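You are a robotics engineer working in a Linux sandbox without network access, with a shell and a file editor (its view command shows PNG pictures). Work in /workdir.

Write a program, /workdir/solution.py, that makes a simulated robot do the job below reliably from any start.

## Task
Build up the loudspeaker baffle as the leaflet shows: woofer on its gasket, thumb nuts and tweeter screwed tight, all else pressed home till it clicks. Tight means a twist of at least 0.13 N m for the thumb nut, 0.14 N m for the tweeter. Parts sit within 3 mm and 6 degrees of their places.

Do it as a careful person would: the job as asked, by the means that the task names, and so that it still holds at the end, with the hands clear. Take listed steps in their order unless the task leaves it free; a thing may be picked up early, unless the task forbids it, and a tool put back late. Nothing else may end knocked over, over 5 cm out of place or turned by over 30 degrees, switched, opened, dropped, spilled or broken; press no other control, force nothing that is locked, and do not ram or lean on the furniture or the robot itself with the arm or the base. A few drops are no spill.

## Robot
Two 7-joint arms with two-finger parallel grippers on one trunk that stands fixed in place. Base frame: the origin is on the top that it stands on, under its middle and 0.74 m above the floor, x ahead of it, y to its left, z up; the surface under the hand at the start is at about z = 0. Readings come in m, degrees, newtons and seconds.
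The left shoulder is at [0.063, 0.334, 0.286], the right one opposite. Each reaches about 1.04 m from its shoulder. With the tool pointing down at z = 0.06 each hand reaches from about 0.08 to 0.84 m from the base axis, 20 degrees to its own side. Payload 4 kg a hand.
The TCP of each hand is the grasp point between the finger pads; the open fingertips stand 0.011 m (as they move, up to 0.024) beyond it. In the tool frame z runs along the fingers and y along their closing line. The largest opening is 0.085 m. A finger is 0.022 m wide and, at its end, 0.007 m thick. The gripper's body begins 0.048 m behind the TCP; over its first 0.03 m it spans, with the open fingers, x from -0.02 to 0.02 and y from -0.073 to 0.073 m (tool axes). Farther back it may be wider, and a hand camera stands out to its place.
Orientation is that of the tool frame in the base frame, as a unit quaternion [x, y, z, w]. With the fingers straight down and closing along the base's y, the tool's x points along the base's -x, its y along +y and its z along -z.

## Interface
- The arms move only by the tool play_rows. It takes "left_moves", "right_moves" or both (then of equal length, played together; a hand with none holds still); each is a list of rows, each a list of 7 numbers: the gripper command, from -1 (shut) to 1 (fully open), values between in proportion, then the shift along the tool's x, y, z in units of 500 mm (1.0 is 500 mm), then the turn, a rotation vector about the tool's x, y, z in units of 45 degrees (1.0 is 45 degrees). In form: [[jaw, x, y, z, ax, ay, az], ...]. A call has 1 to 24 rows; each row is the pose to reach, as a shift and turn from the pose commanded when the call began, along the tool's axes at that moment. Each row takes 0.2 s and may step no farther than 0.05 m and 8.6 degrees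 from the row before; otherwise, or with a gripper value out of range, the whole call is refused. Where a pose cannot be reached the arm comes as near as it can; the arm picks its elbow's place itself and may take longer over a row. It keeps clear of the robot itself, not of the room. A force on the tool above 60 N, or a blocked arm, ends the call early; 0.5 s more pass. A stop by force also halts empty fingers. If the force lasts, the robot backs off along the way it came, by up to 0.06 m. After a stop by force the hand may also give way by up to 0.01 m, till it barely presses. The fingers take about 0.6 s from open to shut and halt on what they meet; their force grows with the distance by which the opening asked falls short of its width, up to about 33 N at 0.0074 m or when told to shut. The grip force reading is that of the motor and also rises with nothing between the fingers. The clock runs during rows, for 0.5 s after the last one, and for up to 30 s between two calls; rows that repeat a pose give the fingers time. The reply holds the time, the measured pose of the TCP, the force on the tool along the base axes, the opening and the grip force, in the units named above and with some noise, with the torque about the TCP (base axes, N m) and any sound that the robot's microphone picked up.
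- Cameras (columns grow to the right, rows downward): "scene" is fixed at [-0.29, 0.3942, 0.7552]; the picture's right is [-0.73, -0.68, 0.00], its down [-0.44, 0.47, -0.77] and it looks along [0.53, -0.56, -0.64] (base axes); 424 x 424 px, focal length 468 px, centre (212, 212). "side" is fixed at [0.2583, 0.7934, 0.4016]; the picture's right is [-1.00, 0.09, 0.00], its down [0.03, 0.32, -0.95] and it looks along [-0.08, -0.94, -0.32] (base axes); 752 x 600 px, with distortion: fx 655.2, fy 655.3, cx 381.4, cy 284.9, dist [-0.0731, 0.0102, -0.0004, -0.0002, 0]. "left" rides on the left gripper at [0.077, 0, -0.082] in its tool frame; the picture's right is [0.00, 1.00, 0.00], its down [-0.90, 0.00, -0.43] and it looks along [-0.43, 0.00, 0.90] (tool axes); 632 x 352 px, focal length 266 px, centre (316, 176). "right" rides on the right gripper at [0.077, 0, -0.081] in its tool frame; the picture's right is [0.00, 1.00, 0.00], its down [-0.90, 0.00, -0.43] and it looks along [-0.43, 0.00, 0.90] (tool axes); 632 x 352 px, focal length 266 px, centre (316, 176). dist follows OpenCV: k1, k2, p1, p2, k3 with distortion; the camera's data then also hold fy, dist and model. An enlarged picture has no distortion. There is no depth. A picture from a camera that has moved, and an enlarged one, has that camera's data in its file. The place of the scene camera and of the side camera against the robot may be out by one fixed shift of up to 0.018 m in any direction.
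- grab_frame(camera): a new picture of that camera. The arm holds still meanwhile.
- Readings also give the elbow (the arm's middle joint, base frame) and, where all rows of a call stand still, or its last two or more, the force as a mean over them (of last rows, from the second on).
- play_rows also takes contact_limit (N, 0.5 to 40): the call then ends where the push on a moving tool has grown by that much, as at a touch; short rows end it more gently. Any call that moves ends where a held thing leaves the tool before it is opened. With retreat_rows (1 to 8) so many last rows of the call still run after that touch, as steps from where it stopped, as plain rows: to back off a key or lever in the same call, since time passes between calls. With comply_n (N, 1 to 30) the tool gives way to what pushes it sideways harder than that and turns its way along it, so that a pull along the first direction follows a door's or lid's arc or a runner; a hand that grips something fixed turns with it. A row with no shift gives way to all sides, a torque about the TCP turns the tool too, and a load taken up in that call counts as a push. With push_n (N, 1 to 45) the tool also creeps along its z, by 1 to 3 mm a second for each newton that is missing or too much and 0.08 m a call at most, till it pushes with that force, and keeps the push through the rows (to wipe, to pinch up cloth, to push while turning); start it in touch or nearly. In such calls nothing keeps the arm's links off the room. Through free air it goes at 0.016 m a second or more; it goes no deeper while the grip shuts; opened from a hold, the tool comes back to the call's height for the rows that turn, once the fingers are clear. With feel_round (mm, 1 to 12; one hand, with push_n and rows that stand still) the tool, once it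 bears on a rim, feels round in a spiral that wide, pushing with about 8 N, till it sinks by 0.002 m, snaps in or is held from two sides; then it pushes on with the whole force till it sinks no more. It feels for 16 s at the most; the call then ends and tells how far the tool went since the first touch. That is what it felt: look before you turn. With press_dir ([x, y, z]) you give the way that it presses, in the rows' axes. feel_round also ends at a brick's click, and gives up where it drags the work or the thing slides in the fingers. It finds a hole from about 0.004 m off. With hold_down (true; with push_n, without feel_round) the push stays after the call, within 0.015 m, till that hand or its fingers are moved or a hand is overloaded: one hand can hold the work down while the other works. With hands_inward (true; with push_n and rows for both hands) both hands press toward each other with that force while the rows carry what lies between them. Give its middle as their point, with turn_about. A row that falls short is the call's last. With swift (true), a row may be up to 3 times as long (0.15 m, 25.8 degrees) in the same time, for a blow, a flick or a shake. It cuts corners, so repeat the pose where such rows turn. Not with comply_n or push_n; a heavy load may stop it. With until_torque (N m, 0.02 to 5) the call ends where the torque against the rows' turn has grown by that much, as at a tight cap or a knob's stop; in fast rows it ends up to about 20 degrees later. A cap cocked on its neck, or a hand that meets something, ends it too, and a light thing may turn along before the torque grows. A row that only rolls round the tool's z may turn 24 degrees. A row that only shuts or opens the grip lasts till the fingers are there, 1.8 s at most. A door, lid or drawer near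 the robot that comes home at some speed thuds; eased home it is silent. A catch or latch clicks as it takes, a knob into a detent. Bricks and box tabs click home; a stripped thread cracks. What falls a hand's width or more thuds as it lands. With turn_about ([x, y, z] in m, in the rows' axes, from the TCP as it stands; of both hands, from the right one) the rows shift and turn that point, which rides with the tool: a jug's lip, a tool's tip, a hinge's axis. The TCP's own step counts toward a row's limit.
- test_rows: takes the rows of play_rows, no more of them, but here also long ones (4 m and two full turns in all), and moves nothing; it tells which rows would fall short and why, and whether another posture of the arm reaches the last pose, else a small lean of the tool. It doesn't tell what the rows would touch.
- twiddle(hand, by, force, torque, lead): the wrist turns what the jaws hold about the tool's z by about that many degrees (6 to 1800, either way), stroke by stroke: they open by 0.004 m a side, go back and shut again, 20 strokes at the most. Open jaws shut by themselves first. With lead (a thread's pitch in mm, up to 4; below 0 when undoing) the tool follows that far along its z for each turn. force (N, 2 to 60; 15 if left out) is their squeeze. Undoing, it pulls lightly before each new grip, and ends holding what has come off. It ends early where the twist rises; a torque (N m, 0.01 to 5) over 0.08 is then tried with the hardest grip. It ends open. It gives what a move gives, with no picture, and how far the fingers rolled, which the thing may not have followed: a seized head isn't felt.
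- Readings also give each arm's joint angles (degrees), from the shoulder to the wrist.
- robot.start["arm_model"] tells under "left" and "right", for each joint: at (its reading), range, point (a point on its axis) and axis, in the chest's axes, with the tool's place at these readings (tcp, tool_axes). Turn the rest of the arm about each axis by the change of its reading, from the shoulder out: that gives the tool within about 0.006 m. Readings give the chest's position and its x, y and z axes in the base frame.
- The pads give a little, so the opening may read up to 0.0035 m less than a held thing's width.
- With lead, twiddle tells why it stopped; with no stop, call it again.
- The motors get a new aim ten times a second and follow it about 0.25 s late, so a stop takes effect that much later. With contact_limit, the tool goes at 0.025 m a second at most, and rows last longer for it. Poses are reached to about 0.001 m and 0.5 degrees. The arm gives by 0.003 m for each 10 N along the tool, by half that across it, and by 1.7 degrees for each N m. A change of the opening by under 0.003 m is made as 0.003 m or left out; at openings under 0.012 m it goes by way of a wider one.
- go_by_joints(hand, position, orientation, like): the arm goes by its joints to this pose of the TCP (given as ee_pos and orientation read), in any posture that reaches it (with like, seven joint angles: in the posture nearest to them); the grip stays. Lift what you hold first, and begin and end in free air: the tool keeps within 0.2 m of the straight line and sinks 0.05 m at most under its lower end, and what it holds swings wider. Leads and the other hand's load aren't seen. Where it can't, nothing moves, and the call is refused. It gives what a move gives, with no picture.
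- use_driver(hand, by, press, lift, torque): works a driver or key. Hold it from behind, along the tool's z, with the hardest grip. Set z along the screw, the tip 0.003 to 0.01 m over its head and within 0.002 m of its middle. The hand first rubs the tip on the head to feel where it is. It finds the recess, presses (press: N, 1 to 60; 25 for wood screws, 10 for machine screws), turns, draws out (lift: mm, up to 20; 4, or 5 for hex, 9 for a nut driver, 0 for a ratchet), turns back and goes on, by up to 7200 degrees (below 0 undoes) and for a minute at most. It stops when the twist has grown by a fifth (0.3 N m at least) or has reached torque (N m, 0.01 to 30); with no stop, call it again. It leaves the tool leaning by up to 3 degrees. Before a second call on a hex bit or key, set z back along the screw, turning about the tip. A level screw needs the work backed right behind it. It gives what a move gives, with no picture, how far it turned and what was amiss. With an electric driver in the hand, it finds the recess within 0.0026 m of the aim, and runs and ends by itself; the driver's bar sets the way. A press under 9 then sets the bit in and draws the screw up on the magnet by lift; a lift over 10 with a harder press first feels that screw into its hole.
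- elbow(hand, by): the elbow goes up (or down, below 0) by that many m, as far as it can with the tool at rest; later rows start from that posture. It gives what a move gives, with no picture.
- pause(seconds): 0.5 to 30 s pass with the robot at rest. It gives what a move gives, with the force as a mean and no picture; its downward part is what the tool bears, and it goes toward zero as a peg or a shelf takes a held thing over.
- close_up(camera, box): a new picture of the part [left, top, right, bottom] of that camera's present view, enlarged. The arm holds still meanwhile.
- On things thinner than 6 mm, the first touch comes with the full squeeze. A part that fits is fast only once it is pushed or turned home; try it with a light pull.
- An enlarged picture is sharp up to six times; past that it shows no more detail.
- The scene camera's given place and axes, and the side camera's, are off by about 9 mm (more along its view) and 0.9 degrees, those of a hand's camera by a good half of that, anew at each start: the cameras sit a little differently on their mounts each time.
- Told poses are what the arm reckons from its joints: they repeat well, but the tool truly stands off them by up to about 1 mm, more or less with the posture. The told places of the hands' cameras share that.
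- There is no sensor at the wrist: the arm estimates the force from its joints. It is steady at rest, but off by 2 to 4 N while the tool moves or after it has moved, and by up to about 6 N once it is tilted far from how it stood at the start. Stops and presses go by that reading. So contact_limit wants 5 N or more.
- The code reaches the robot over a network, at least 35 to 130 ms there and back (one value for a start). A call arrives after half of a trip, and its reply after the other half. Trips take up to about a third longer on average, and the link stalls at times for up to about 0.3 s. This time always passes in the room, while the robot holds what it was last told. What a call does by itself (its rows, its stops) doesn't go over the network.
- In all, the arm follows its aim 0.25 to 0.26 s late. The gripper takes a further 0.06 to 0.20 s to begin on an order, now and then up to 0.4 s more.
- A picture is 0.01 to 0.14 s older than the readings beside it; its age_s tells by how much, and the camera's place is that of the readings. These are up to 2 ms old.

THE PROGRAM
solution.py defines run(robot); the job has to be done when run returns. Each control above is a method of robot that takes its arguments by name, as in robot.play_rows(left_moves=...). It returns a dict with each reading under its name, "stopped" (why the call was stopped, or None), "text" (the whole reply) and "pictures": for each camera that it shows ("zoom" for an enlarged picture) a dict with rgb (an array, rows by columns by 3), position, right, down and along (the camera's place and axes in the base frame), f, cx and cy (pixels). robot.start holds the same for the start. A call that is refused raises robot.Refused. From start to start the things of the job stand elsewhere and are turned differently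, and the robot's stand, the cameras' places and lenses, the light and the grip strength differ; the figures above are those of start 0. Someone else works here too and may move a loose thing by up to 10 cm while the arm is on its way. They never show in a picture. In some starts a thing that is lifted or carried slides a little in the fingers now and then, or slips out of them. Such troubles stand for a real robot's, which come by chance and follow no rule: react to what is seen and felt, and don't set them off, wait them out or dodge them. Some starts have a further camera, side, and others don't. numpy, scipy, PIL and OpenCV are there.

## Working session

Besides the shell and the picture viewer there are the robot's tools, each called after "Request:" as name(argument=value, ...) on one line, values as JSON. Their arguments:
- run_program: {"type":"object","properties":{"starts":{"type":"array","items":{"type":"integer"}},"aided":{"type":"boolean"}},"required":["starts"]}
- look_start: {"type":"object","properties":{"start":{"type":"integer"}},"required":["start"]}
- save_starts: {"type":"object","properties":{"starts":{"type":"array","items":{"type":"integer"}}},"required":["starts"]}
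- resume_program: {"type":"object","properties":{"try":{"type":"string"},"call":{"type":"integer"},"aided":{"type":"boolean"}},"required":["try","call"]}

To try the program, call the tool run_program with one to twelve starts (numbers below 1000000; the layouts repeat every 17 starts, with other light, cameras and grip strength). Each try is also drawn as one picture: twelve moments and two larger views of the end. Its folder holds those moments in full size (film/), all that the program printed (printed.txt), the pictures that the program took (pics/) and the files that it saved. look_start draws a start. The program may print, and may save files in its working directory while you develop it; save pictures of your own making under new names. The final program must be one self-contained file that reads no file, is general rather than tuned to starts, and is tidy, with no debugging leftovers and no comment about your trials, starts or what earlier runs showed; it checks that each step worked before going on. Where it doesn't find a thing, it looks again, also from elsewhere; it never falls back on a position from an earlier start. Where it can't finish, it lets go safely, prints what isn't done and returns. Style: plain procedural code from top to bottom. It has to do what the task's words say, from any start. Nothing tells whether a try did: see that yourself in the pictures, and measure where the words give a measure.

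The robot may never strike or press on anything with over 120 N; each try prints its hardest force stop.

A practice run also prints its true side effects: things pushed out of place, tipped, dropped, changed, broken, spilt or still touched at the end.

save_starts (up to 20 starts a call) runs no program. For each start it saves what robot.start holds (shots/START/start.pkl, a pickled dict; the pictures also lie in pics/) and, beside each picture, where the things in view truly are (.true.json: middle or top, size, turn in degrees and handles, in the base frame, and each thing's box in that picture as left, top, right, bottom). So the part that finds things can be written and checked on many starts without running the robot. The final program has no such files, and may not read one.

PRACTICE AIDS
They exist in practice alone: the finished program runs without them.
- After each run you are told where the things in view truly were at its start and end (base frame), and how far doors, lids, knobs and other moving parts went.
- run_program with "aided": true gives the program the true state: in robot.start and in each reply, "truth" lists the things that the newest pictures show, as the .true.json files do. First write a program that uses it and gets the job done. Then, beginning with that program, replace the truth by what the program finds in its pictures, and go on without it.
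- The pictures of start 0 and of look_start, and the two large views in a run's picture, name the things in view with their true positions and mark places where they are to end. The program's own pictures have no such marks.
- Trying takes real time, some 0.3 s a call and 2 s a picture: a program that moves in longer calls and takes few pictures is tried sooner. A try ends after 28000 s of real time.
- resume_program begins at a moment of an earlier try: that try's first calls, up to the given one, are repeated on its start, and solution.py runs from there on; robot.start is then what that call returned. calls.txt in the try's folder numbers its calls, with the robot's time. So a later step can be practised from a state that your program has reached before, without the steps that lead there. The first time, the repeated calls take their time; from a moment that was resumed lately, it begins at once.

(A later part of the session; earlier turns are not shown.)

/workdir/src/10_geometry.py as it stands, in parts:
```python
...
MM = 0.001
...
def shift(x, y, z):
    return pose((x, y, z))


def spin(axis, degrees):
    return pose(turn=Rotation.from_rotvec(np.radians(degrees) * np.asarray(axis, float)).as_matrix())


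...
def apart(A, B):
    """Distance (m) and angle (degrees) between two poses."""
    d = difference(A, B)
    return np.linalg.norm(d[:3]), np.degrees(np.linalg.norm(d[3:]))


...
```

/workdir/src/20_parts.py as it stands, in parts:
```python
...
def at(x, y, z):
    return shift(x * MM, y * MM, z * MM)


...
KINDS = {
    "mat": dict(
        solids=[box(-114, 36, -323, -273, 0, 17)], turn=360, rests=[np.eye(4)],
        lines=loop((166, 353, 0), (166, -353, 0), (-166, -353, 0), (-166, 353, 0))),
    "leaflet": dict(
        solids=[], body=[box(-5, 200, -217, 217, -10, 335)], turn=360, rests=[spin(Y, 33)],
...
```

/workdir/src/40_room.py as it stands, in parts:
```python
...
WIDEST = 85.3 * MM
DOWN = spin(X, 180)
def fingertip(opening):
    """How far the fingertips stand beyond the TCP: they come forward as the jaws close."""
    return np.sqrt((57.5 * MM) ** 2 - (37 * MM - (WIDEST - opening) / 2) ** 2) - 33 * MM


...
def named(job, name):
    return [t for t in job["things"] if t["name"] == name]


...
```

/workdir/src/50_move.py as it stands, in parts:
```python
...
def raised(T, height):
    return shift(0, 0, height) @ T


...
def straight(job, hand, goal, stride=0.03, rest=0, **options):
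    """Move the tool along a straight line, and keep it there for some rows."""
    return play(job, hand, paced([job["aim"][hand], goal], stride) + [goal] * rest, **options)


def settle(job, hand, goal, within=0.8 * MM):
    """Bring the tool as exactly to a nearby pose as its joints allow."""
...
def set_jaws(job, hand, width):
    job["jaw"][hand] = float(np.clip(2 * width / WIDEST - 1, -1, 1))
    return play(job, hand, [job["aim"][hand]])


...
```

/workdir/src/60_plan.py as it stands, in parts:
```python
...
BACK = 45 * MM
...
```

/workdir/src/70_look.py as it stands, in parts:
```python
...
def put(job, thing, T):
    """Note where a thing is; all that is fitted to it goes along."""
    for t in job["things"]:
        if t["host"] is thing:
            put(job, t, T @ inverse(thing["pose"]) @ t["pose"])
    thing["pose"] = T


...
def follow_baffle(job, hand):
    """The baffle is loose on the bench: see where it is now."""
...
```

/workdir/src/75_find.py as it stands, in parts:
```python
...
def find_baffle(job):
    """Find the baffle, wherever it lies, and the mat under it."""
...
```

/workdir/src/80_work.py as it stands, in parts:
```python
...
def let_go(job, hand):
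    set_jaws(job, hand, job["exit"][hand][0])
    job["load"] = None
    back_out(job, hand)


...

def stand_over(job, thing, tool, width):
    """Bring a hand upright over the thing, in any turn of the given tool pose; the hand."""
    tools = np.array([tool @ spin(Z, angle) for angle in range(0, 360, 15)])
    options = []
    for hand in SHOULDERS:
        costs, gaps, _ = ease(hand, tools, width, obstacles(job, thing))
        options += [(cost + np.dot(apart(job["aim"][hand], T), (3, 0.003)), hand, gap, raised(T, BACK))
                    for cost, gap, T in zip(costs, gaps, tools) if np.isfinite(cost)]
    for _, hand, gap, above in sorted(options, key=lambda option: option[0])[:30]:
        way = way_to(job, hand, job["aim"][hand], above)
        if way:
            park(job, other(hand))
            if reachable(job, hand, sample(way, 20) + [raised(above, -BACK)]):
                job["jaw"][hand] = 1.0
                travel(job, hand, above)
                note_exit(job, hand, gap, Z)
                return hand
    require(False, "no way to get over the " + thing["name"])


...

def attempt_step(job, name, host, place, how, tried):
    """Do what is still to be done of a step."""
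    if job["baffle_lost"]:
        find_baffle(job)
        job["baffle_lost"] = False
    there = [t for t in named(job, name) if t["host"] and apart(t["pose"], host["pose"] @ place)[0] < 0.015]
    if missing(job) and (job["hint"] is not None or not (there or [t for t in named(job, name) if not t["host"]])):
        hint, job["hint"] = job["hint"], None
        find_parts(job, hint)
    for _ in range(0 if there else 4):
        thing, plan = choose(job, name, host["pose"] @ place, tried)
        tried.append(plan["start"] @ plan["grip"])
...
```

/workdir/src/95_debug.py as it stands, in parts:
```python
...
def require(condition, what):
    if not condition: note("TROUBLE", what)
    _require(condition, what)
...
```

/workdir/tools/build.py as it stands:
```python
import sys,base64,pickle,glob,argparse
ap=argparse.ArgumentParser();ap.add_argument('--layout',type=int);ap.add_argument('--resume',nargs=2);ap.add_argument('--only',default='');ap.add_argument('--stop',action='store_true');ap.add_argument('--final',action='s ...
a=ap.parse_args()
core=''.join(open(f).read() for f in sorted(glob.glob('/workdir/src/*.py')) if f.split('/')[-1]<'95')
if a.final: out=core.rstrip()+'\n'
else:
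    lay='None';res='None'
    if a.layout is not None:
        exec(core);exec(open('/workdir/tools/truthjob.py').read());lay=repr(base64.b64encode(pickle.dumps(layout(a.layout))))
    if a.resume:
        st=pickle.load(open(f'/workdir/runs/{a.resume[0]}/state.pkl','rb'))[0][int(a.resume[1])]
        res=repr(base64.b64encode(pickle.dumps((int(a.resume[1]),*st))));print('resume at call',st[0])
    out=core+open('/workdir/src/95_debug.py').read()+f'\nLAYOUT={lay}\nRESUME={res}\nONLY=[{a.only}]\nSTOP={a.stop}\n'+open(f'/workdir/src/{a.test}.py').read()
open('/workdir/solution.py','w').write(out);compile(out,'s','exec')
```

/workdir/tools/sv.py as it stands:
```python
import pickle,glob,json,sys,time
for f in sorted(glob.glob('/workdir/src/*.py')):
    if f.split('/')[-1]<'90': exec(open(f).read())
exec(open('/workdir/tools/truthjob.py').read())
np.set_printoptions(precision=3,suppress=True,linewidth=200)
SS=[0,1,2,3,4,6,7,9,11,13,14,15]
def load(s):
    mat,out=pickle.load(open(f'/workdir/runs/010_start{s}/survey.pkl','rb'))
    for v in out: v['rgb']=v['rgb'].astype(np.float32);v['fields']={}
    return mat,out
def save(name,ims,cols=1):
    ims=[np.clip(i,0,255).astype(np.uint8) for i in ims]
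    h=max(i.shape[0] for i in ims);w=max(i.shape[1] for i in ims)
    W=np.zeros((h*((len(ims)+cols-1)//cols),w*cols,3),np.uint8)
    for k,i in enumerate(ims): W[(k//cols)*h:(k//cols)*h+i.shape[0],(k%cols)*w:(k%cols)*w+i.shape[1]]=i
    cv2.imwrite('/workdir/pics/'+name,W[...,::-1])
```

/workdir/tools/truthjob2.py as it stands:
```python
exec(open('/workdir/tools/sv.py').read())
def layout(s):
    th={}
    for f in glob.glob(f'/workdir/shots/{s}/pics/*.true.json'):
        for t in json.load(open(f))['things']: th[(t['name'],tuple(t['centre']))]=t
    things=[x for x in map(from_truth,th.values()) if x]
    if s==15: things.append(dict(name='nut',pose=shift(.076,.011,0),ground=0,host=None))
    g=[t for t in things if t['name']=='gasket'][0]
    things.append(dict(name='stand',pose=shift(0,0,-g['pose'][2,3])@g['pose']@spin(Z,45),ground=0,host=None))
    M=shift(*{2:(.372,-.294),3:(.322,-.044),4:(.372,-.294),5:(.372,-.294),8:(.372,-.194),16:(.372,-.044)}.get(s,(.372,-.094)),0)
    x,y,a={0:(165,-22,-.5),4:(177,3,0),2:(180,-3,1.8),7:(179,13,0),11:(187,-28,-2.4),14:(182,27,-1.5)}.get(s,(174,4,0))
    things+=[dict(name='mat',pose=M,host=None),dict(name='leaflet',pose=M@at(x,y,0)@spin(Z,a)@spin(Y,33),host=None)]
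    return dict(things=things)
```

```bash
cd /workdir; python - <<'EOF'
def sub(f, a, b, n=1):
    p='/workdir/src/'+f; s=open(p).read()
    assert s.count(a)>=1, (f,a)
    open(p,'w').write(s.replace(a,b,n))
sub('80_work.py','''def stand_over(job, thing, tool, width):
    """Bring a hand upright over the thing, in any turn of the given tool pose; the hand."""
    tools = np.array([tool @ spin(Z, angle) for angle in range(0, 360, 15)])''','''def stand_over(job, thing, tool, width, turn=15):
    """Bring a hand upright over the thing, in the given tool pose or turned from it in such steps; the hand."""
    tools = np.array([tool @ spin(Z, angle) for angle in range(0, 360, turn)])''')
sub('80_work.py','''def attempt_step(''','''def make_room(job):
    """Where the leaflet leaves a leaning hand too little room, draw the baffle a little nearer by its board."""
    baffle, board, leaflet = (named(job, name)[0] for name in ("baffle", "board", "leaflet"))
    lacking = 150 * MM - (leaflet["pose"][0, 3] - board["pose"][0, 3])
    if lacking < 10 * MM or baffle.get("drawn"):
        return
    width, move = KINDS["board"]["holds"][0]["width"], shift(-min(lacking, 28 * MM), 0, 0)
    grip = shift(0, 0, 4 * MM + fingertip(width)) @ spin(Z, 90) @ DOWN
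    hand = stand_over(job, board, board["pose"] @ grip, width, 180)
    follow_baffle(job, hand)
    goal = min((board["pose"] @ grip @ spin(Z, a) for a in (0, 180)), key=lambda T: apart(T, job["aim"][hand])[1])
    set_jaws(job, hand, job["exit"][hand][0])
    settle(job, hand, raised(goal, 0.8 * BACK))
    require(not straight(job, hand, goal, contact_limit=7)["stopped"], "the fingers met something")
    set_jaws(job, hand, 0)
    baffle["drawn"] = True
    straight(job, hand, move @ goal, 3 * MM, rest=2)
    put(job, baffle, move @ baffle["pose"])
    let_go(job, hand)
    set_jaws(job, hand, WIDEST)
    job["baffle_lost"] = not follow_baffle(job, hand)


def attempt_step(''')
sub('80_work.py','''    if job["baffle_lost"]:
        find_baffle(job)''','''    if how == "plug":
        make_room(job)
    if job["baffle_lost"]:
        find_baffle(job)''')
EOF
cat > /tmp/p.py <<'EOF'
exec(open('/workdir/tools/truthjob2.py').read())
for s in range(17):
    job=layout(s);b=named(job,'baffle')[0]['pose'];l=named(job,'leaflet')[0]['pose']
    print(s,round((l[0,3]-(b@at(118,0,0))[0,3])*1000),end='; ')
EOF
python /tmp/p.py; python tools/build.py --stop
```

```text
0 152; 1 174; 2 180; 3 174; 4 122; 5 174; 6 174; 7 179; 8 174; 9 169; 10 174; 11 187; 12 174; 13 174; 14 182; 15 174; 16 174; 
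```

```bash
cd /workdir; python tools/build.py --only 9,11 --resume 011_start0 8 --stop
```

```text
resume at call 81
```

Request:
resume_program(try="011_start0", call=81)

```text
start 0: the program ran to its end; ended at 242 s after 81 calls; force stops 0; side effects: none; picture: runs/016_start0/film.png
truly, at the start (base frame, m): loudspeaker baffle middle [0.389, -0.099, 0.018], turned -92.0 degrees; woofer gasket middle [0.276, 0.164, 0.01], turned 106.0 degrees; woofer middle [0.464, 0.182, 0.026], turned -84.0 degrees; thumb nut middle [0.098, 0.074, 0.007], turned -100.0 degrees; thumb nut middle [0.235, 0.023, 0.007], turned -71.0 degrees; thumb nut middle [0.076, 0.018, 0.007], turned 120.0 degrees; thumb nut middle [0.248, -0.22, 0.007], turned -125.0 degrees; tweeter middle [0.352, -0.319, 0.018], turned 106.0 degrees; port tube middle [0.627, -0.408, 0.017], turned -38.0 degrees; port tube middle [0.467, -0.329, 0.017], turned -117.0 degrees; crossover board middle [0.125, -0.101, 0.013], turned 178.0 degrees; large coil middle [0.183, -0.363, 0.01], turned -122.0 degrees; small coil middle [0.155, -0.238, 0.01], turned 109.0 degrees; bass capacitor middle [0.243, -0.167, 0.007], turned 90.0 degrees; treble capacitor middle [0.238, -0.113, 0.005], turned 32.0 degrees; ceramic resistor middle [0.259, -0.323, 0.005], turned -180.0 degrees
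truly, at the end (base frame, m): loudspeaker baffle middle [0.392, -0.102, 0.018], turned -91.0 degrees; woofer gasket middle [0.276, 0.164, 0.01], turned 106.0 degrees; woofer middle [0.464, 0.182, 0.026], turned -84.0 degrees; thumb nut middle [0.098, 0.074, 0.007], turned -100.0 degrees; thumb nut middle [0.235, 0.023, 0.007], turned -71.0 degrees; thumb nut middle [0.076, 0.018, 0.007], turned 120.0 degrees; thumb nut middle [0.248, -0.22, 0.007], turned -125.0 degrees; tweeter middle [0.352, -0.319, 0.018], turned 106.0 degrees; port tube middle [0.627, -0.408, 0.017], turned -38.0 degrees; port tube middle [0.467, -0.329, 0.017], turned -117.0 degrees; crossover board middle [0.389, -0.22, 0.031], turned -91.0 degrees; large coil middle [0.34, -0.216, 0.04], turned -108.0 degrees; small coil middle [0.155, -0.238, 0.01], turned 109.0 degrees; bass capacitor middle [0.243, -0.167, 0.007], turned 90.0 degrees; treble capacitor middle [0.238, -0.113, 0.005], turned 32.0 degrees; ceramic resistor middle [0.41, -0.221, 0.034], turned 89.0 degrees
```

```bash
cd /workdir; python tools/lg.py 016_start0 all 0.6
```

```text
STEP 9 resistor: PLAN resistor l final 6.2 -40 50 [257.0, -324.0, 4.0]; fit resist 0.06; WATCH True -75 46 197; 103l cl5 CONTACT; LOWER 7.0; 104l P9 ; PUSH 9: 5.8 (0.1 -0.3); 105l P14 heard: snap; PUSH 14: 0.1 (0.2 -0.3); SEAT [0.1, 0.0, 0.4]; 119l cl5 ; TOP -0.2; 120l cl20 ; 
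STEP 11 large coil: 126 test_rows l 24   left hand would fall short: row 14, 15, 16, 17 (row 14: the arm would meet the other arm; short by 0.039 m and 0.0 degrees; another posture of the arm reaches the last pose); 127 test_rows l 24   left hand would fall short: row 14, 15, 16, 17 (row 14: the arm would meet the other arm; short by 0.039 m and 0.0 degrees; another posture of the arm reaches the last pose); 128 test_rows l 23   left hand would fall short: row 13, 14, 15, 16 (row 13: the arm would meet the other arm; short by 0.038 m and 0.0 degrees; another posture of the arm reaches the last pose); PLAN large coil l final 1.2 -15 -15 [180.0, -359.0, -0.0]; fit large  0.17; 145l cl5 CONTACT; LOWER 12.0; 146l P10feel3 went: [0.0035, -0.0012, -0.0001]; PUSH 10: 0.9 (3.9 -1.6); SEAT [0.3, 0.2, 1.4]; 158l cl5 CONTACT; TOP 0.8; 159l cl20 ; 160l cl30 heard: snap;
```

```bash
cd /workdir; awk '/PLAN large/,0' runs/016_start0/log.txt | cut -c1-170 | grep -v test_rows | head -40; ls runs/016_start0/v01[34]*
```

```text
PLAN large coil l final 1.2 -15 -15 [180.0, -359.0, -0.0]
131 rows l 9  t=182.0 p=[178.6, -359.4, 70.3] F=[-1.5, -1.5, 1.8] w=85.3 j=[74, 64, -1, 44, -15, 69, -99] 
132 close_up l  {'box': [200, 96, 446, 232]}  
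   fit large coil 0.17 moved [0.0, 0.0, 0.0] [0.0, 0.0, 0.0] at [180.0, -358.8, -0.0]
   fit large coil 0.87 moved [-0.0, 0.4, 0.0] [0.0, 0.0, 0.0] at [182.8, -362.3, 0.0]
133 rows l 1  t=183.5 p=[178.7, -359.1, 70.1] F=[-1.6, -1.5, 1.9] w=54.4 
134 rows l 3  t=184.8 p=[181.8, -363.0, 62.5] F=[-2.0, -1.2, 1.9] w=54.4 
135 rows l 3 {'contact_limit': 7} t=186.8 p=[182.0, -362.8, 26.6] F=[-1.4, -0.8, -0.6] w=54.4 
136 rows l 1  t=188.6 p=[182.0, -362.7, 26.8] F=[-1.3, -0.9, -0.3] w=38.0 
137 rows l 4  t=190.0 p=[182.2, -362.4, 71.0] F=[-0.4, -0.4, -1.4] w=38.0 
139 rows l 13  t=193.4 p=[334.1, -213.3, 80.5] F=[0.0, 0.2, 0.1] w=38.0 j=[55, 51, 0, 72, -18, 56, -89] 
140 rows l 3  t=194.6 p=[333.7, -213.1, 74.8] F=[0.0, -0.4, 0.4] w=38.0 
141 close_up l  {'box': [95, 88, 554, 344]}  
   fit large coil 0.85 moved [0.1, 0.0, -0.0] [0.0, 0.0, -0.0] at [334.4, -212.5, 48.0]
   fit board 0.98 moved [0.6, -0.6, 0.2] [0.0, 0.0, 0.0] at [385.6, -217.6, 18.3]
   fit board 0.98 moved [0.0, -0.0, 0.1] [0.0, 0.0, 0.0] at [385.6, -217.6, 18.3]
142 rows l 3  t=196.2 p=[334.0, -213.1, 72.4] F=[-0.1, -0.4, 1.3] w=38.0 
143 rows l 3  t=197.4 p=[334.1, -213.2, 72.6] F=[-0.1, -0.5, 1.4] w=38.0 
144 rows l 3  t=198.7 p=[334.3, -213.7, 71.9] F=[-0.4, 0.5, 1.1] w=38.0 
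145 rows l 19 {'contact_limit': 5} t=200.8 p=[334.6, -213.8, 69.1] F=[-0.9, 0.4, 1.5] w=38.0 j=[55, 52, 0, 72, -18, 55, -88] stopped in row 7 (left hand): the force on th
LOWER 12.0
146 rows l 6 {'push_n': 10, 'press_dir': [0.26, -0.0, 0.96], 'feel_round': 3} t=218.6 p=[338.2, -215.0, 58.0] F=[-0.9, 3.9, 9.5] w=38.0 the left tool went since the first
PUSH 10: 0.9 (3.9 -1.6)
147 rows l 1  t=220.1 p=[338.1, -215.0, 58.0] F=[-0.7, -0.7, 1.4] w=54.0 
148 rows l 4  t=221.5 p=[336.0, -215.7, 98.2] F=[-0.4, 0.5, 0.2] w=54.0 
149 rows l 3  t=222.7 p=[338.5, -215.6, 102.8] F=[-0.2, -0.5, -0.3] w=54.0 
152 rows l 4  t=224.5 p=[335.4, -213.0, 121.0] F=[0.4, 0.0, 0.1] w=85.3 
153 grab_frame l    
   fit baffle 1.00 moved [3.1, -1.1, -0.0] [0.0, 0.0, 0.2] at [392.5, -100.5, 0.3]
154 close_up l  {'box': [177, 92, 473, 257]}  
   fit board 0.83 moved [0.2, -0.3, 0.1] [0.0, 0.0, -0.0] at [388.9, -218.8, 18.1]
   fit board 0.84 moved [0.0, 0.0, 0.0] [0.0, 0.0, -0.0] at [388.9, -218.8, 18.1]
   fit large coil 0.94 moved [0.2, -0.3, -0.1] [0.1, 0.1, -0.0] at [338.6, -214.4, 31.5]
SEAT [0.3, 0.2, 1.4]
155 rows l 2  t=226.1 p=[338.2, -213.4, 110.2] F=[-0.2, 0.5, 0.3] w=85.3 
156 rows l 1  t=227.6 p=[338.3, -213.6, 110.3] F=[-0.5, -0.9, 0.5] w=0.0 
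157 rows l 2 {'contact_limit': 7} t=229.1 p=[338.9, -213.7, 85.6] F=[-0.3, 0.3, -0.5] w=0.0 
158 rows l 16 {'contact_limit': 5} t=232.8 p=[338.8, -214.3, 75.1] F=[-0.6, 2.0, 1.0] w=0.0 j=[67, 53, 9, 66, -8, 62, -100] stopped in row 15 (left hand): the force on th
TOP 0.8
159 rows l 11 {'contact_limit': 20} t=235.6 p=[339.0, -214.5, 74.8] F=[-3.3, 7.2, 14.6] w=0.0 j=[67, 53, 9, 66, -8, 62, -100] 
runs/016_start0/v0132.jpg
runs/016_start0/v0141.jpg
```

```bash
cd /workdir && ls && wc -l src/*.py && cat tools/build.py
```

```text
pics
runs
shots
solution.py
src
src_bak_0320
start0
summ.txt
tools
   79 src/10_geometry.py
  179 src/20_parts.py
  173 src/30_edges.py
  161 src/40_room.py
  160 src/50_move.py
  131 src/60_plan.py
  210 src/70_look.py
  219 src/75_find.py
  376 src/80_work.py
   18 src/90_run.py
   75 src/95_debug.py
   57 src/96_exp.py
   41 src/96_map.py
   23 src/97_survey.py
   19 src/98_pos.py
   21 src/99_test.py
 1942 total
import sys,base64,pickle,glob,argparse
ap=argparse.ArgumentParser();ap.add_argument('--layout',type=int);ap.add_argument('--resume',nargs=2);ap.add_argument('--only',default='');ap.add_argument('--stop',action='store_true');ap.add_argument('--final',action='store_true');ap.add_argument('--test',default='99_test')
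a=ap.parse_args()
core=''.join(open(f).read() for f in sorted(glob.glob('/workdir/src/*.py')) if f.split('/')[-1]<'95')
if a.final: out=core.rstrip()+'\n'
else:
    lay='None';res='None'
    if a.layout is not None:
        exec(core);exec(open('/workdir/tools/truthjob.py').read());lay=repr(base64.b64encode(pickle.dumps(layout(a.layout))))
    if a.resume:
        st=pickle.load(open(f'/workdir/runs/{a.resume[0]}/state.pkl','rb'))[0][int(a.resume[1])]
        res=repr(base64.b64encode(pickle.dumps((int(a.resume[1]),*st))));print('resume at call',st[0])
    out=core+open('/workdir/src/95_debug.py').read()+f'\nLAYOUT={lay}\nRESUME={res}\nONLY=[{a.only}]\nSTOP={a.stop}\n'+open(f'/workdir/src/{a.test}.py').read()
open('/workdir/solution.py','w').write(out);compile(out,'s','exec')
```

```bash
cd /workdir && cat src/80_work.py
```

```text
# ---------------------------------------------------------------- taking a part and setting it down

def note_exit(job, hand, gap, away):
    """Before the hand goes into a tight place, note how it gets out: the opening, the direction and the height."""
    job["exit"][hand] = gap, away, job["aim"][hand][2, 3]


def back_out(job, hand):
    _, away, height = job["exit"].pop(hand)
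    goal = pose(away * max(height - job["aim"][hand][2, 3], 0) / away[2]) @ job["aim"][hand]
    require(not straight(job, hand, goal, 0.02)["stopped"], "the hand was stopped as it drew back")
    if not near(tool_pose(job, hand), goal, 3 * MM, 2):
        settle(job, hand, goal)


def let_go(job, hand):
    set_jaws(job, hand, job["exit"][hand][0])
    job["load"] = None
    back_out(job, hand)


def holds(job, load):
    return -4.5 * MM < opening(job, load["hand"]) - load["width"] < 2 * MM


def forget(job, thing, place):
    """The thing is not where it was thought to be; it has to be looked for round that place."""
    job["things"] = [t for t in job["things"] if t is not thing]
    job["hint"] = np.array([place[0], place[1], 0])


def workable(job, thing, plan):
    """Whether there are clear ways for a plan, and the arm says that it can go them."""
    hand, grip, kind = plan["hand"], plan["grip"], KINDS[thing["name"]]
    grasp, end = plan["start"] @ grip, plan["end"] @ grip
    above, over = pose(plan["taking"][1]) @ grasp, raised(end, kind["entry"] + 10 * MM)
    there = way_to(job, hand, job["aim"][hand], above)
    onward = there and way_to(job, hand, above, over, dict(thing=thing, held=inverse(grip)), plan["width"])
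    if not onward:
        return False
    park(job, other(hand))
    tools = sample(there, 10) + [grasp, above] + sample(onward, 10) + [end, pose(plan["leaving"][1]) @ end]
    return reachable(job, hand, tools)


def choose(job, name, goal, tried):
    """The loose part of that name that is easiest to bring to the goal, and the plan for it."""
    loose = [t for t in named(job, name) if not t["host"]]
    require(loose, "no %s is to be seen" % name)
    options = [(plan["cost"] + 4 * sum(near(plan["start"] @ plan["grip"], T, 0.03, 20) for T in tried), t, plan)
               for t in loose for plan in plans_for(job, t, goal)]
    options.sort(key=lambda option: option[0])
    for _ in range(2):
        for _, thing, plan in options[:25]:
            if workable(job, thing, plan):
                return thing, plan
        for hand in SHOULDERS:
            park(job, hand)
    require(False, "no way to take the " + name)


def take(job, thing, plan):
    """Pick the thing up; it is the job's load from then on."""
    hand, (gap, away) = plan["hand"], plan["taking"]
    thing["pose"] = plan["start"]
    job["jaw"][hand] = 1.0
    travel(job, hand, pose(away) @ thing["pose"] @ plan["grip"])
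    if not locate(job, hand, thing):
        forget(job, thing, thing["pose"][:3, 3])
        require(False, "the part is not where it was")
    goal = thing["pose"] @ plan["grip"]
    note_exit(job, hand, gap, away)
    set_jaws(job, hand, gap)
    settle(job, hand, pose(0.8 * away) @ goal)
    require(not straight(job, hand, goal, contact_limit=7)["stopped"], "the fingers met something")
    set_jaws(job, hand, 0)
    held = nudge(difference(tool_pose(job, hand), goal) * (1, 0, 1, 0, 1, 0)) @ inverse(plan["grip"])
    job["load"] = dict(plan, thing=thing, held=held, start=thing["pose"])
    require(holds(job, job["load"]), "the fingers did not get the part")
    back_out(job, hand)


def has_room(job, tool):
    """Whether the hand with the load can stand so."""
    load = job["load"]
    room = clearance(obstacles(job, load["thing"]), tool[None], hand_balls(load["width"]))[0]
    return room > -3.5 * MM and np.isfinite(strain(load["hand"], tool[None])[0])


def look_at_load(job, hand, *places):
    """An enlarged picture of the load and of the places where it is to go."""
    load = job["load"]
    load["thing"]["pose"] = tool_pose(job, load["hand"]) @ load["held"]
    points = skin(body(KINDS[load["thing"]["name"]]))
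    return close_up(job, hand, np.concatenate([apply(T, points) for T in (load["thing"]["pose"], *places)]), 28 * MM)


def set_down(job, end, ground, leaving):
    """Lay the load on the bench, in the given pose or as near to it as the grip allows."""
    load = job["load"]
    hand, (gap, away) = load["hand"], leaving
    travel(job, hand, pose(away) @ end @ load["grip"], load)
    note_exit(job, hand, gap, away)
    see_load(job, look_at_load(job, hand))
    goal = end @ inverse(load["held"])
    goal = goal if has_room(job, goal) else end @ load["grip"]
    straight(job, hand, pose(0.8 * away) @ goal)
    if not straight(job, hand, raised(goal, 6 * MM), contact_limit=6)["stopped"]:
        straight(job, hand, raised(goal, -6 * MM), 1 * MM, contact_limit=5)
    load["thing"].update(pose=end, ground=ground)
    let_go(job, hand)


def recover(job):
    """After a broken-off attempt, get back to empty hands in free air."""
    load = job["load"]
    if load and holds(job, load):
        park(job, other(load["hand"]))
        if load["hand"] in job["exit"]:
            back_out(job, load["hand"])
        set_down(job, load["start"], load["thing"]["ground"], load["taking"])
    elif load:
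        forget(job, load["thing"], tool_pose(job, load["hand"])[:3, 3])
        job["load"] = None
    for hand in list(job["exit"]):
        let_go(job, hand)


# ---------------------------------------------------------------- fitting a part

def line_up(job, host, place, watched):
    """Hold the load just over its place, by sight; the tool's pose with the part right home."""
    load = job["load"]
    hand, kind = load["hand"], KINDS[load["thing"]["name"]]
    goal = host["pose"] @ place @ inverse(load["held"])
    for _ in range(3):
        settle(job, hand, raised(goal, kind["entry"] + 5 * MM))
        view = look_at_load(job, hand, host["pose"] @ place)
        require(watched or see_load(job, view), "the part is not seen in the fingers")
        job["baffle_lost"] = not see_host(job, view, host, place)
        require(not job["baffle_lost"], "its place is not seen")
        if watched:
            side = look_at_load(job, other(hand), host["pose"] @ place)
            require(see_load_from_side(job, side, host, place) or see_load(job, view), "the part is not seen in the fingers")
        before, goal = goal, host["pose"] @ place @ inverse(load["held"])
        require(has_room(job, goal), "the part has shifted too far in the fingers")
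        if near(before, goal, 1.5 * MM, 1.5):
            break
    return goal


def lower(job, hand, goal, kind):
    """Lower the load gently; how far over the goal it comes to bear."""
    settle(job, hand, raised(goal, kind["entry"] + 1.5 * MM), 0.5 * MM)
    straight(job, hand, raised(goal, -1 * MM), (kind["entry"] + 3 * MM) / 18, contact_limit=5)
    return tool_pose(job, hand)[2, 3] - goal[2, 3]


def push_down(job, hand, goal, force, **options):
    """Push straight down with a force; how far over the goal the tool is then."""
    tool = job["aim"][hand]
    play(job, hand, [tool] * 6, push_n=force, press_dir=(-tool[2, :3]).tolist(), **options)
    return tool_pose(job, hand)[2, 3] - goal[2, 3]


def feel_in(job, hand, goal, kind):
    """Lower the load till it sits in its place, feeling round for the way in; False if it does not."""
    enough = kind["seat"] + 2.5 * MM
    return lower(job, hand, goal, kind) < enough or push_down(job, hand, goal, 10, feel_round=3) < enough


def plug_in(job, hand, goal, kind):
    """Push the load's legs into their holes till it clicks or goes no farther; False if they miss."""
    left = lower(job, hand, goal, kind)
    for force, highest in ((9, 10 * MM), (14, 9 * MM), (20, 6.3 * MM), (27, 5.5 * MM)):
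        if left < highest and not job["clicked"]:
            left = push_down(job, hand, goal, force)
    return job["clicked"] or left < 3 * MM


def set_in(job, host, place, how):
    """Bring the load to its place and let go of it there."""
    load = job["load"]
    hand, thing = load["hand"], load["thing"]
    kind = KINDS[thing["name"]]
    place = place @ spin(Z, heading((inverse(host["pose"] @ place) @ load["end"])[:2, 0]))
    travel(job, hand, raised(load["end"], kind["entry"] + 10 * MM) @ inverse(load["held"]), load)
    note_exit(job, hand, load["leaving"][0], Z)
    thing["pose"] = tool_pose(job, hand) @ load["held"]
    leaning = tool_pose(job, hand)[2, 2] > -np.cos(np.radians(20))
    watched = (leaning or how == "plug") and watch(job, host["pose"] @ place)
    for _ in range(5):
        if (plug_in if how == "plug" else feel_in)(job, hand, line_up(job, host, place, watched), kind):
            job["exit"][hand] = *load["leaving"], job["aim"][hand][2, 3] + load["leaving"][1][2]
            thing.update(pose=raised(host["pose"] @ place, kind["seat"]), host=host)
            return let_go(job, hand)
        straight(job, hand, raised(job["aim"][hand], 10 * MM), 4 * MM)
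    require(False, "the part does not go in")


# ---------------------------------------------------------------- making a part fast

def stand_over(job, thing, tool, width, turn=15):
    """Bring a hand upright over the thing, in the given tool pose or turned from it in such steps; the hand."""
    tools = np.array([tool @ spin(Z, angle) for angle in range(0, 360, turn)])
    options = []
    for hand in SHOULDERS:
        costs, gaps, _ = ease(hand, tools, width, obstacles(job, thing))
        options += [(cost + np.dot(apart(job["aim"][hand], T), (3, 0.003)), hand, gap, raised(T, BACK))
                    for cost, gap, T in zip(costs, gaps, tools) if np.isfinite(cost)]
    for _, hand, gap, above in sorted(options, key=lambda option: option[0])[:30]:
        way = way_to(job, hand, job["aim"][hand], above)
        if way:
            park(job, other(hand))
            if reachable(job, hand, sample(way, 20) + [raised(above, -BACK)]):
                job["jaw"][hand] = 1.0
                travel(job, hand, above)
                note_exit(job, hand, gap, Z)
                return hand
    require(False, "no way to get over the " + thing["name"])


def check_in_place(job, hand, thing, host, place):
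    """How high the thing is seen to stand over its place; one that is not there counts as loose again."""
    offset = see_in_place(job, hand, thing, host, place)
    if offset is None or np.linalg.norm(offset[:2]) > 2.5 * MM:
        forget(job, thing, thing["pose"][:3, 3])
        require(False, "the part is not on its place")
    return offset[2]


def over_middle(job, hand, T, height):
    """The tool's pose, turned as it is now, upright and at a height over the origin of T."""
    return pose(apply(T, height * Z), axes(-Z, job["aim"][hand][:3, 0]))


def touch_top(job, hand, thing, home):
    """Lay the fingertips on the part's top; how far over its home it stands."""
    kind = KINDS[thing["name"]]
    span = kind.get("span", 0)
    touch = over_middle(job, hand, home, kind["top"] + fingertip(span))
    straight(job, hand, raised(touch, 0.8 * BACK))
    set_jaws(job, hand, span)
    straight(job, hand, raised(touch, 12 * MM), contact_limit=7)
    for _ in range(2):
        straight(job, hand, raised(touch, -3 * MM), 1 * MM, contact_limit=5)
        left = tool_pose(job, hand)[2, 3] - touch[2, 3]
        if left < kind["seat"] / 2 + 1 * MM:
            break
    return left


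def press_home(job, thing, host, place):
    """Press on the part's top with the fingertips till it clicks."""
    kind = KINDS[thing["name"]]
    span = kind.get("span", 0)
    hand = stand_over(job, thing, thing["pose"] @ shift(0, 0, kind["top"] + fingertip(span)) @ DOWN, span)
    check_in_place(job, hand, thing, host, place)
    left = touch_top(job, hand, thing, host["pose"] @ place)
    require(left < 6.5 * MM, "the part stands too high to be pressed")
    ground = tool_pose(job, hand)[2, 3] - left
    for force in (20, 30, 40):
        straight(job, hand, raised(job["aim"][hand], -(force / 3 + 3) * MM), 1 * MM, contact_limit=force)
        left = tool_pose(job, hand)[2, 3] - ground
        if job["clicked"]:
            break
    back_out(job, hand)
    thing["presses"] = thing.get("presses", 0) + 1
    require(job["clicked"] or (thing["presses"] > 1 and left < 1.5 * MM), "the part does not click home")


def twiddle(job, hand, by, pitch):
    """Turn a part along its thread; the degrees that it took till the twist rose, or infinity."""
    text = command(job, "twiddle", hand=hand, by=by, force=15, torque=TWIST, lead=pitch if by > 0 else -pitch)["text"]
    job["aim"][hand] = tool_pose(job, hand)
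    rolled = re.search(r"rolled: -?([\d.]+)", text)
    return float(rolled[1]) if rolled and "twist" in text else np.inf


def screw_tight(job, thing, host, place):
    """Turn the part down its thread till it is tight, and feel that it is down."""
    kind = KINDS[thing["name"]]
    width = kind["holds"][0]["width"]
    height = kind["floor"] + 2 * MM + fingertip(width)
    hand = stand_over(job, thing, thing["pose"] @ shift(0, 0, height) @ DOWN, width)
    check_in_place(job, hand, thing, host, place)
    goal, way_back = over_middle(job, hand, thing["pose"], height), job["exit"][hand]
    set_jaws(job, hand, way_back[0])
    settle(job, hand, raised(goal, 0.8 * BACK))
    require(not straight(job, hand, goal, contact_limit=7)["stopped"], "the fingers met something")
    if thing.pop("jammed", False):
        twiddle(job, hand, -150, kind["pitch"])
        set_jaws(job, hand, way_back[0])
    for _ in range(8):
        rolled = twiddle(job, hand, 1800, kind["pitch"])
        if np.isfinite(rolled):
            straight(job, hand, pose(job["aim"][hand][:3, 3], goal[:3, :3]))
        if rolled < 20:
            break
    straight(job, hand, raised(job["aim"][hand], 0.8 * BACK))
    left = touch_top(job, hand, thing, host["pose"] @ place)
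    back_out(job, hand)
    thing["jammed"] = left > 2.2 * MM
    require(rolled < 20 and not thing["jammed"], "the part is not tight on its seat")


def make_room(job):
    """Where the leaflet leaves a leaning hand too little room, draw the baffle a little nearer by its board."""
    baffle, board, leaflet = (named(job, name)[0] for name in ("baffle", "board", "leaflet"))
    lacking = 150 * MM - (leaflet["pose"][0, 3] - board["pose"][0, 3])
    if lacking < 10 * MM or baffle.get("drawn"):
        return
    width, move = KINDS["board"]["holds"][0]["width"], shift(-min(lacking, 28 * MM), 0, 0)
    grip = shift(0, 0, 4 * MM + fingertip(width)) @ spin(Z, 90) @ DOWN
    hand = stand_over(job, board, board["pose"] @ grip, width, 180)
    follow_baffle(job, hand)
    goal = min((board["pose"] @ grip @ spin(Z, a) for a in (0, 180)), key=lambda T: apart(T, job["aim"][hand])[1])
    set_jaws(job, hand, job["exit"][hand][0])
    settle(job, hand, raised(goal, 0.8 * BACK))
    require(not straight(job, hand, goal, contact_limit=7)["stopped"], "the fingers met something")
    set_jaws(job, hand, 0)
    baffle["drawn"] = True
    straight(job, hand, move @ goal, 3 * MM, rest=2)
    put(job, baffle, move @ baffle["pose"])
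    let_go(job, hand)
    set_jaws(job, hand, WIDEST)
    job["baffle_lost"] = not follow_baffle(job, hand)


def attempt_step(job, name, host, place, how, tried):
    """Do what is still to be done of a step."""
    if how == "plug":
        make_room(job)
    if job["baffle_lost"]:
        find_baffle(job)
        job["baffle_lost"] = False
    there = [t for t in named(job, name) if t["host"] and apart(t["pose"], host["pose"] @ place)[0] < 0.015]
    if missing(job) and (job["hint"] is not None or not (there or [t for t in named(job, name) if not t["host"]])):
        hint, job["hint"] = job["hint"], None
        find_parts(job, hint)
    for _ in range(0 if there else 4):
        thing, plan = choose(job, name, host["pose"] @ place, tried)
        tried.append(plan["start"] @ plan["grip"])
        take(job, thing, plan)
        if plan["final"]:
            job["clicked"] = False
            set_in(job, host, place, how)
            there = [thing]
            break
        set_down(job, plan["end"], 0, plan["leaving"])
    require(there, "the part cannot be taken the right way")
    thing = there[0]
    if how == "screw":
        screw_tight(job, thing, host, place)
    elif how == "lay":
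        hand = min(SHOULDERS, key=lambda h: apart(job["aim"][h], thing["pose"])[0])
        set_jaws(job, hand, WIDEST)
        require(check_in_place(job, hand, thing, host, place) < 2.5 * MM, "the part is not down on its seat")
    else:
        press_home(job, thing, host, place)
    thing["pose"] = raised(thing["pose"], (host["pose"] @ place)[2, 3] - thing["pose"][2, 3])


def do_step(job, name, host, place, how):
    """Try a step till it is done; None then, else what stood in the way."""
    tried, trouble = [], None
    job["clicked"] = False
    for _ in range(8):
        try:
            recover(job)
            return attempt_step(job, name, named(job, host)[0], place, how, tried)
        except (RuntimeError, job["robot"].Refused) as error:
            trouble = str(error)
    return trouble
```

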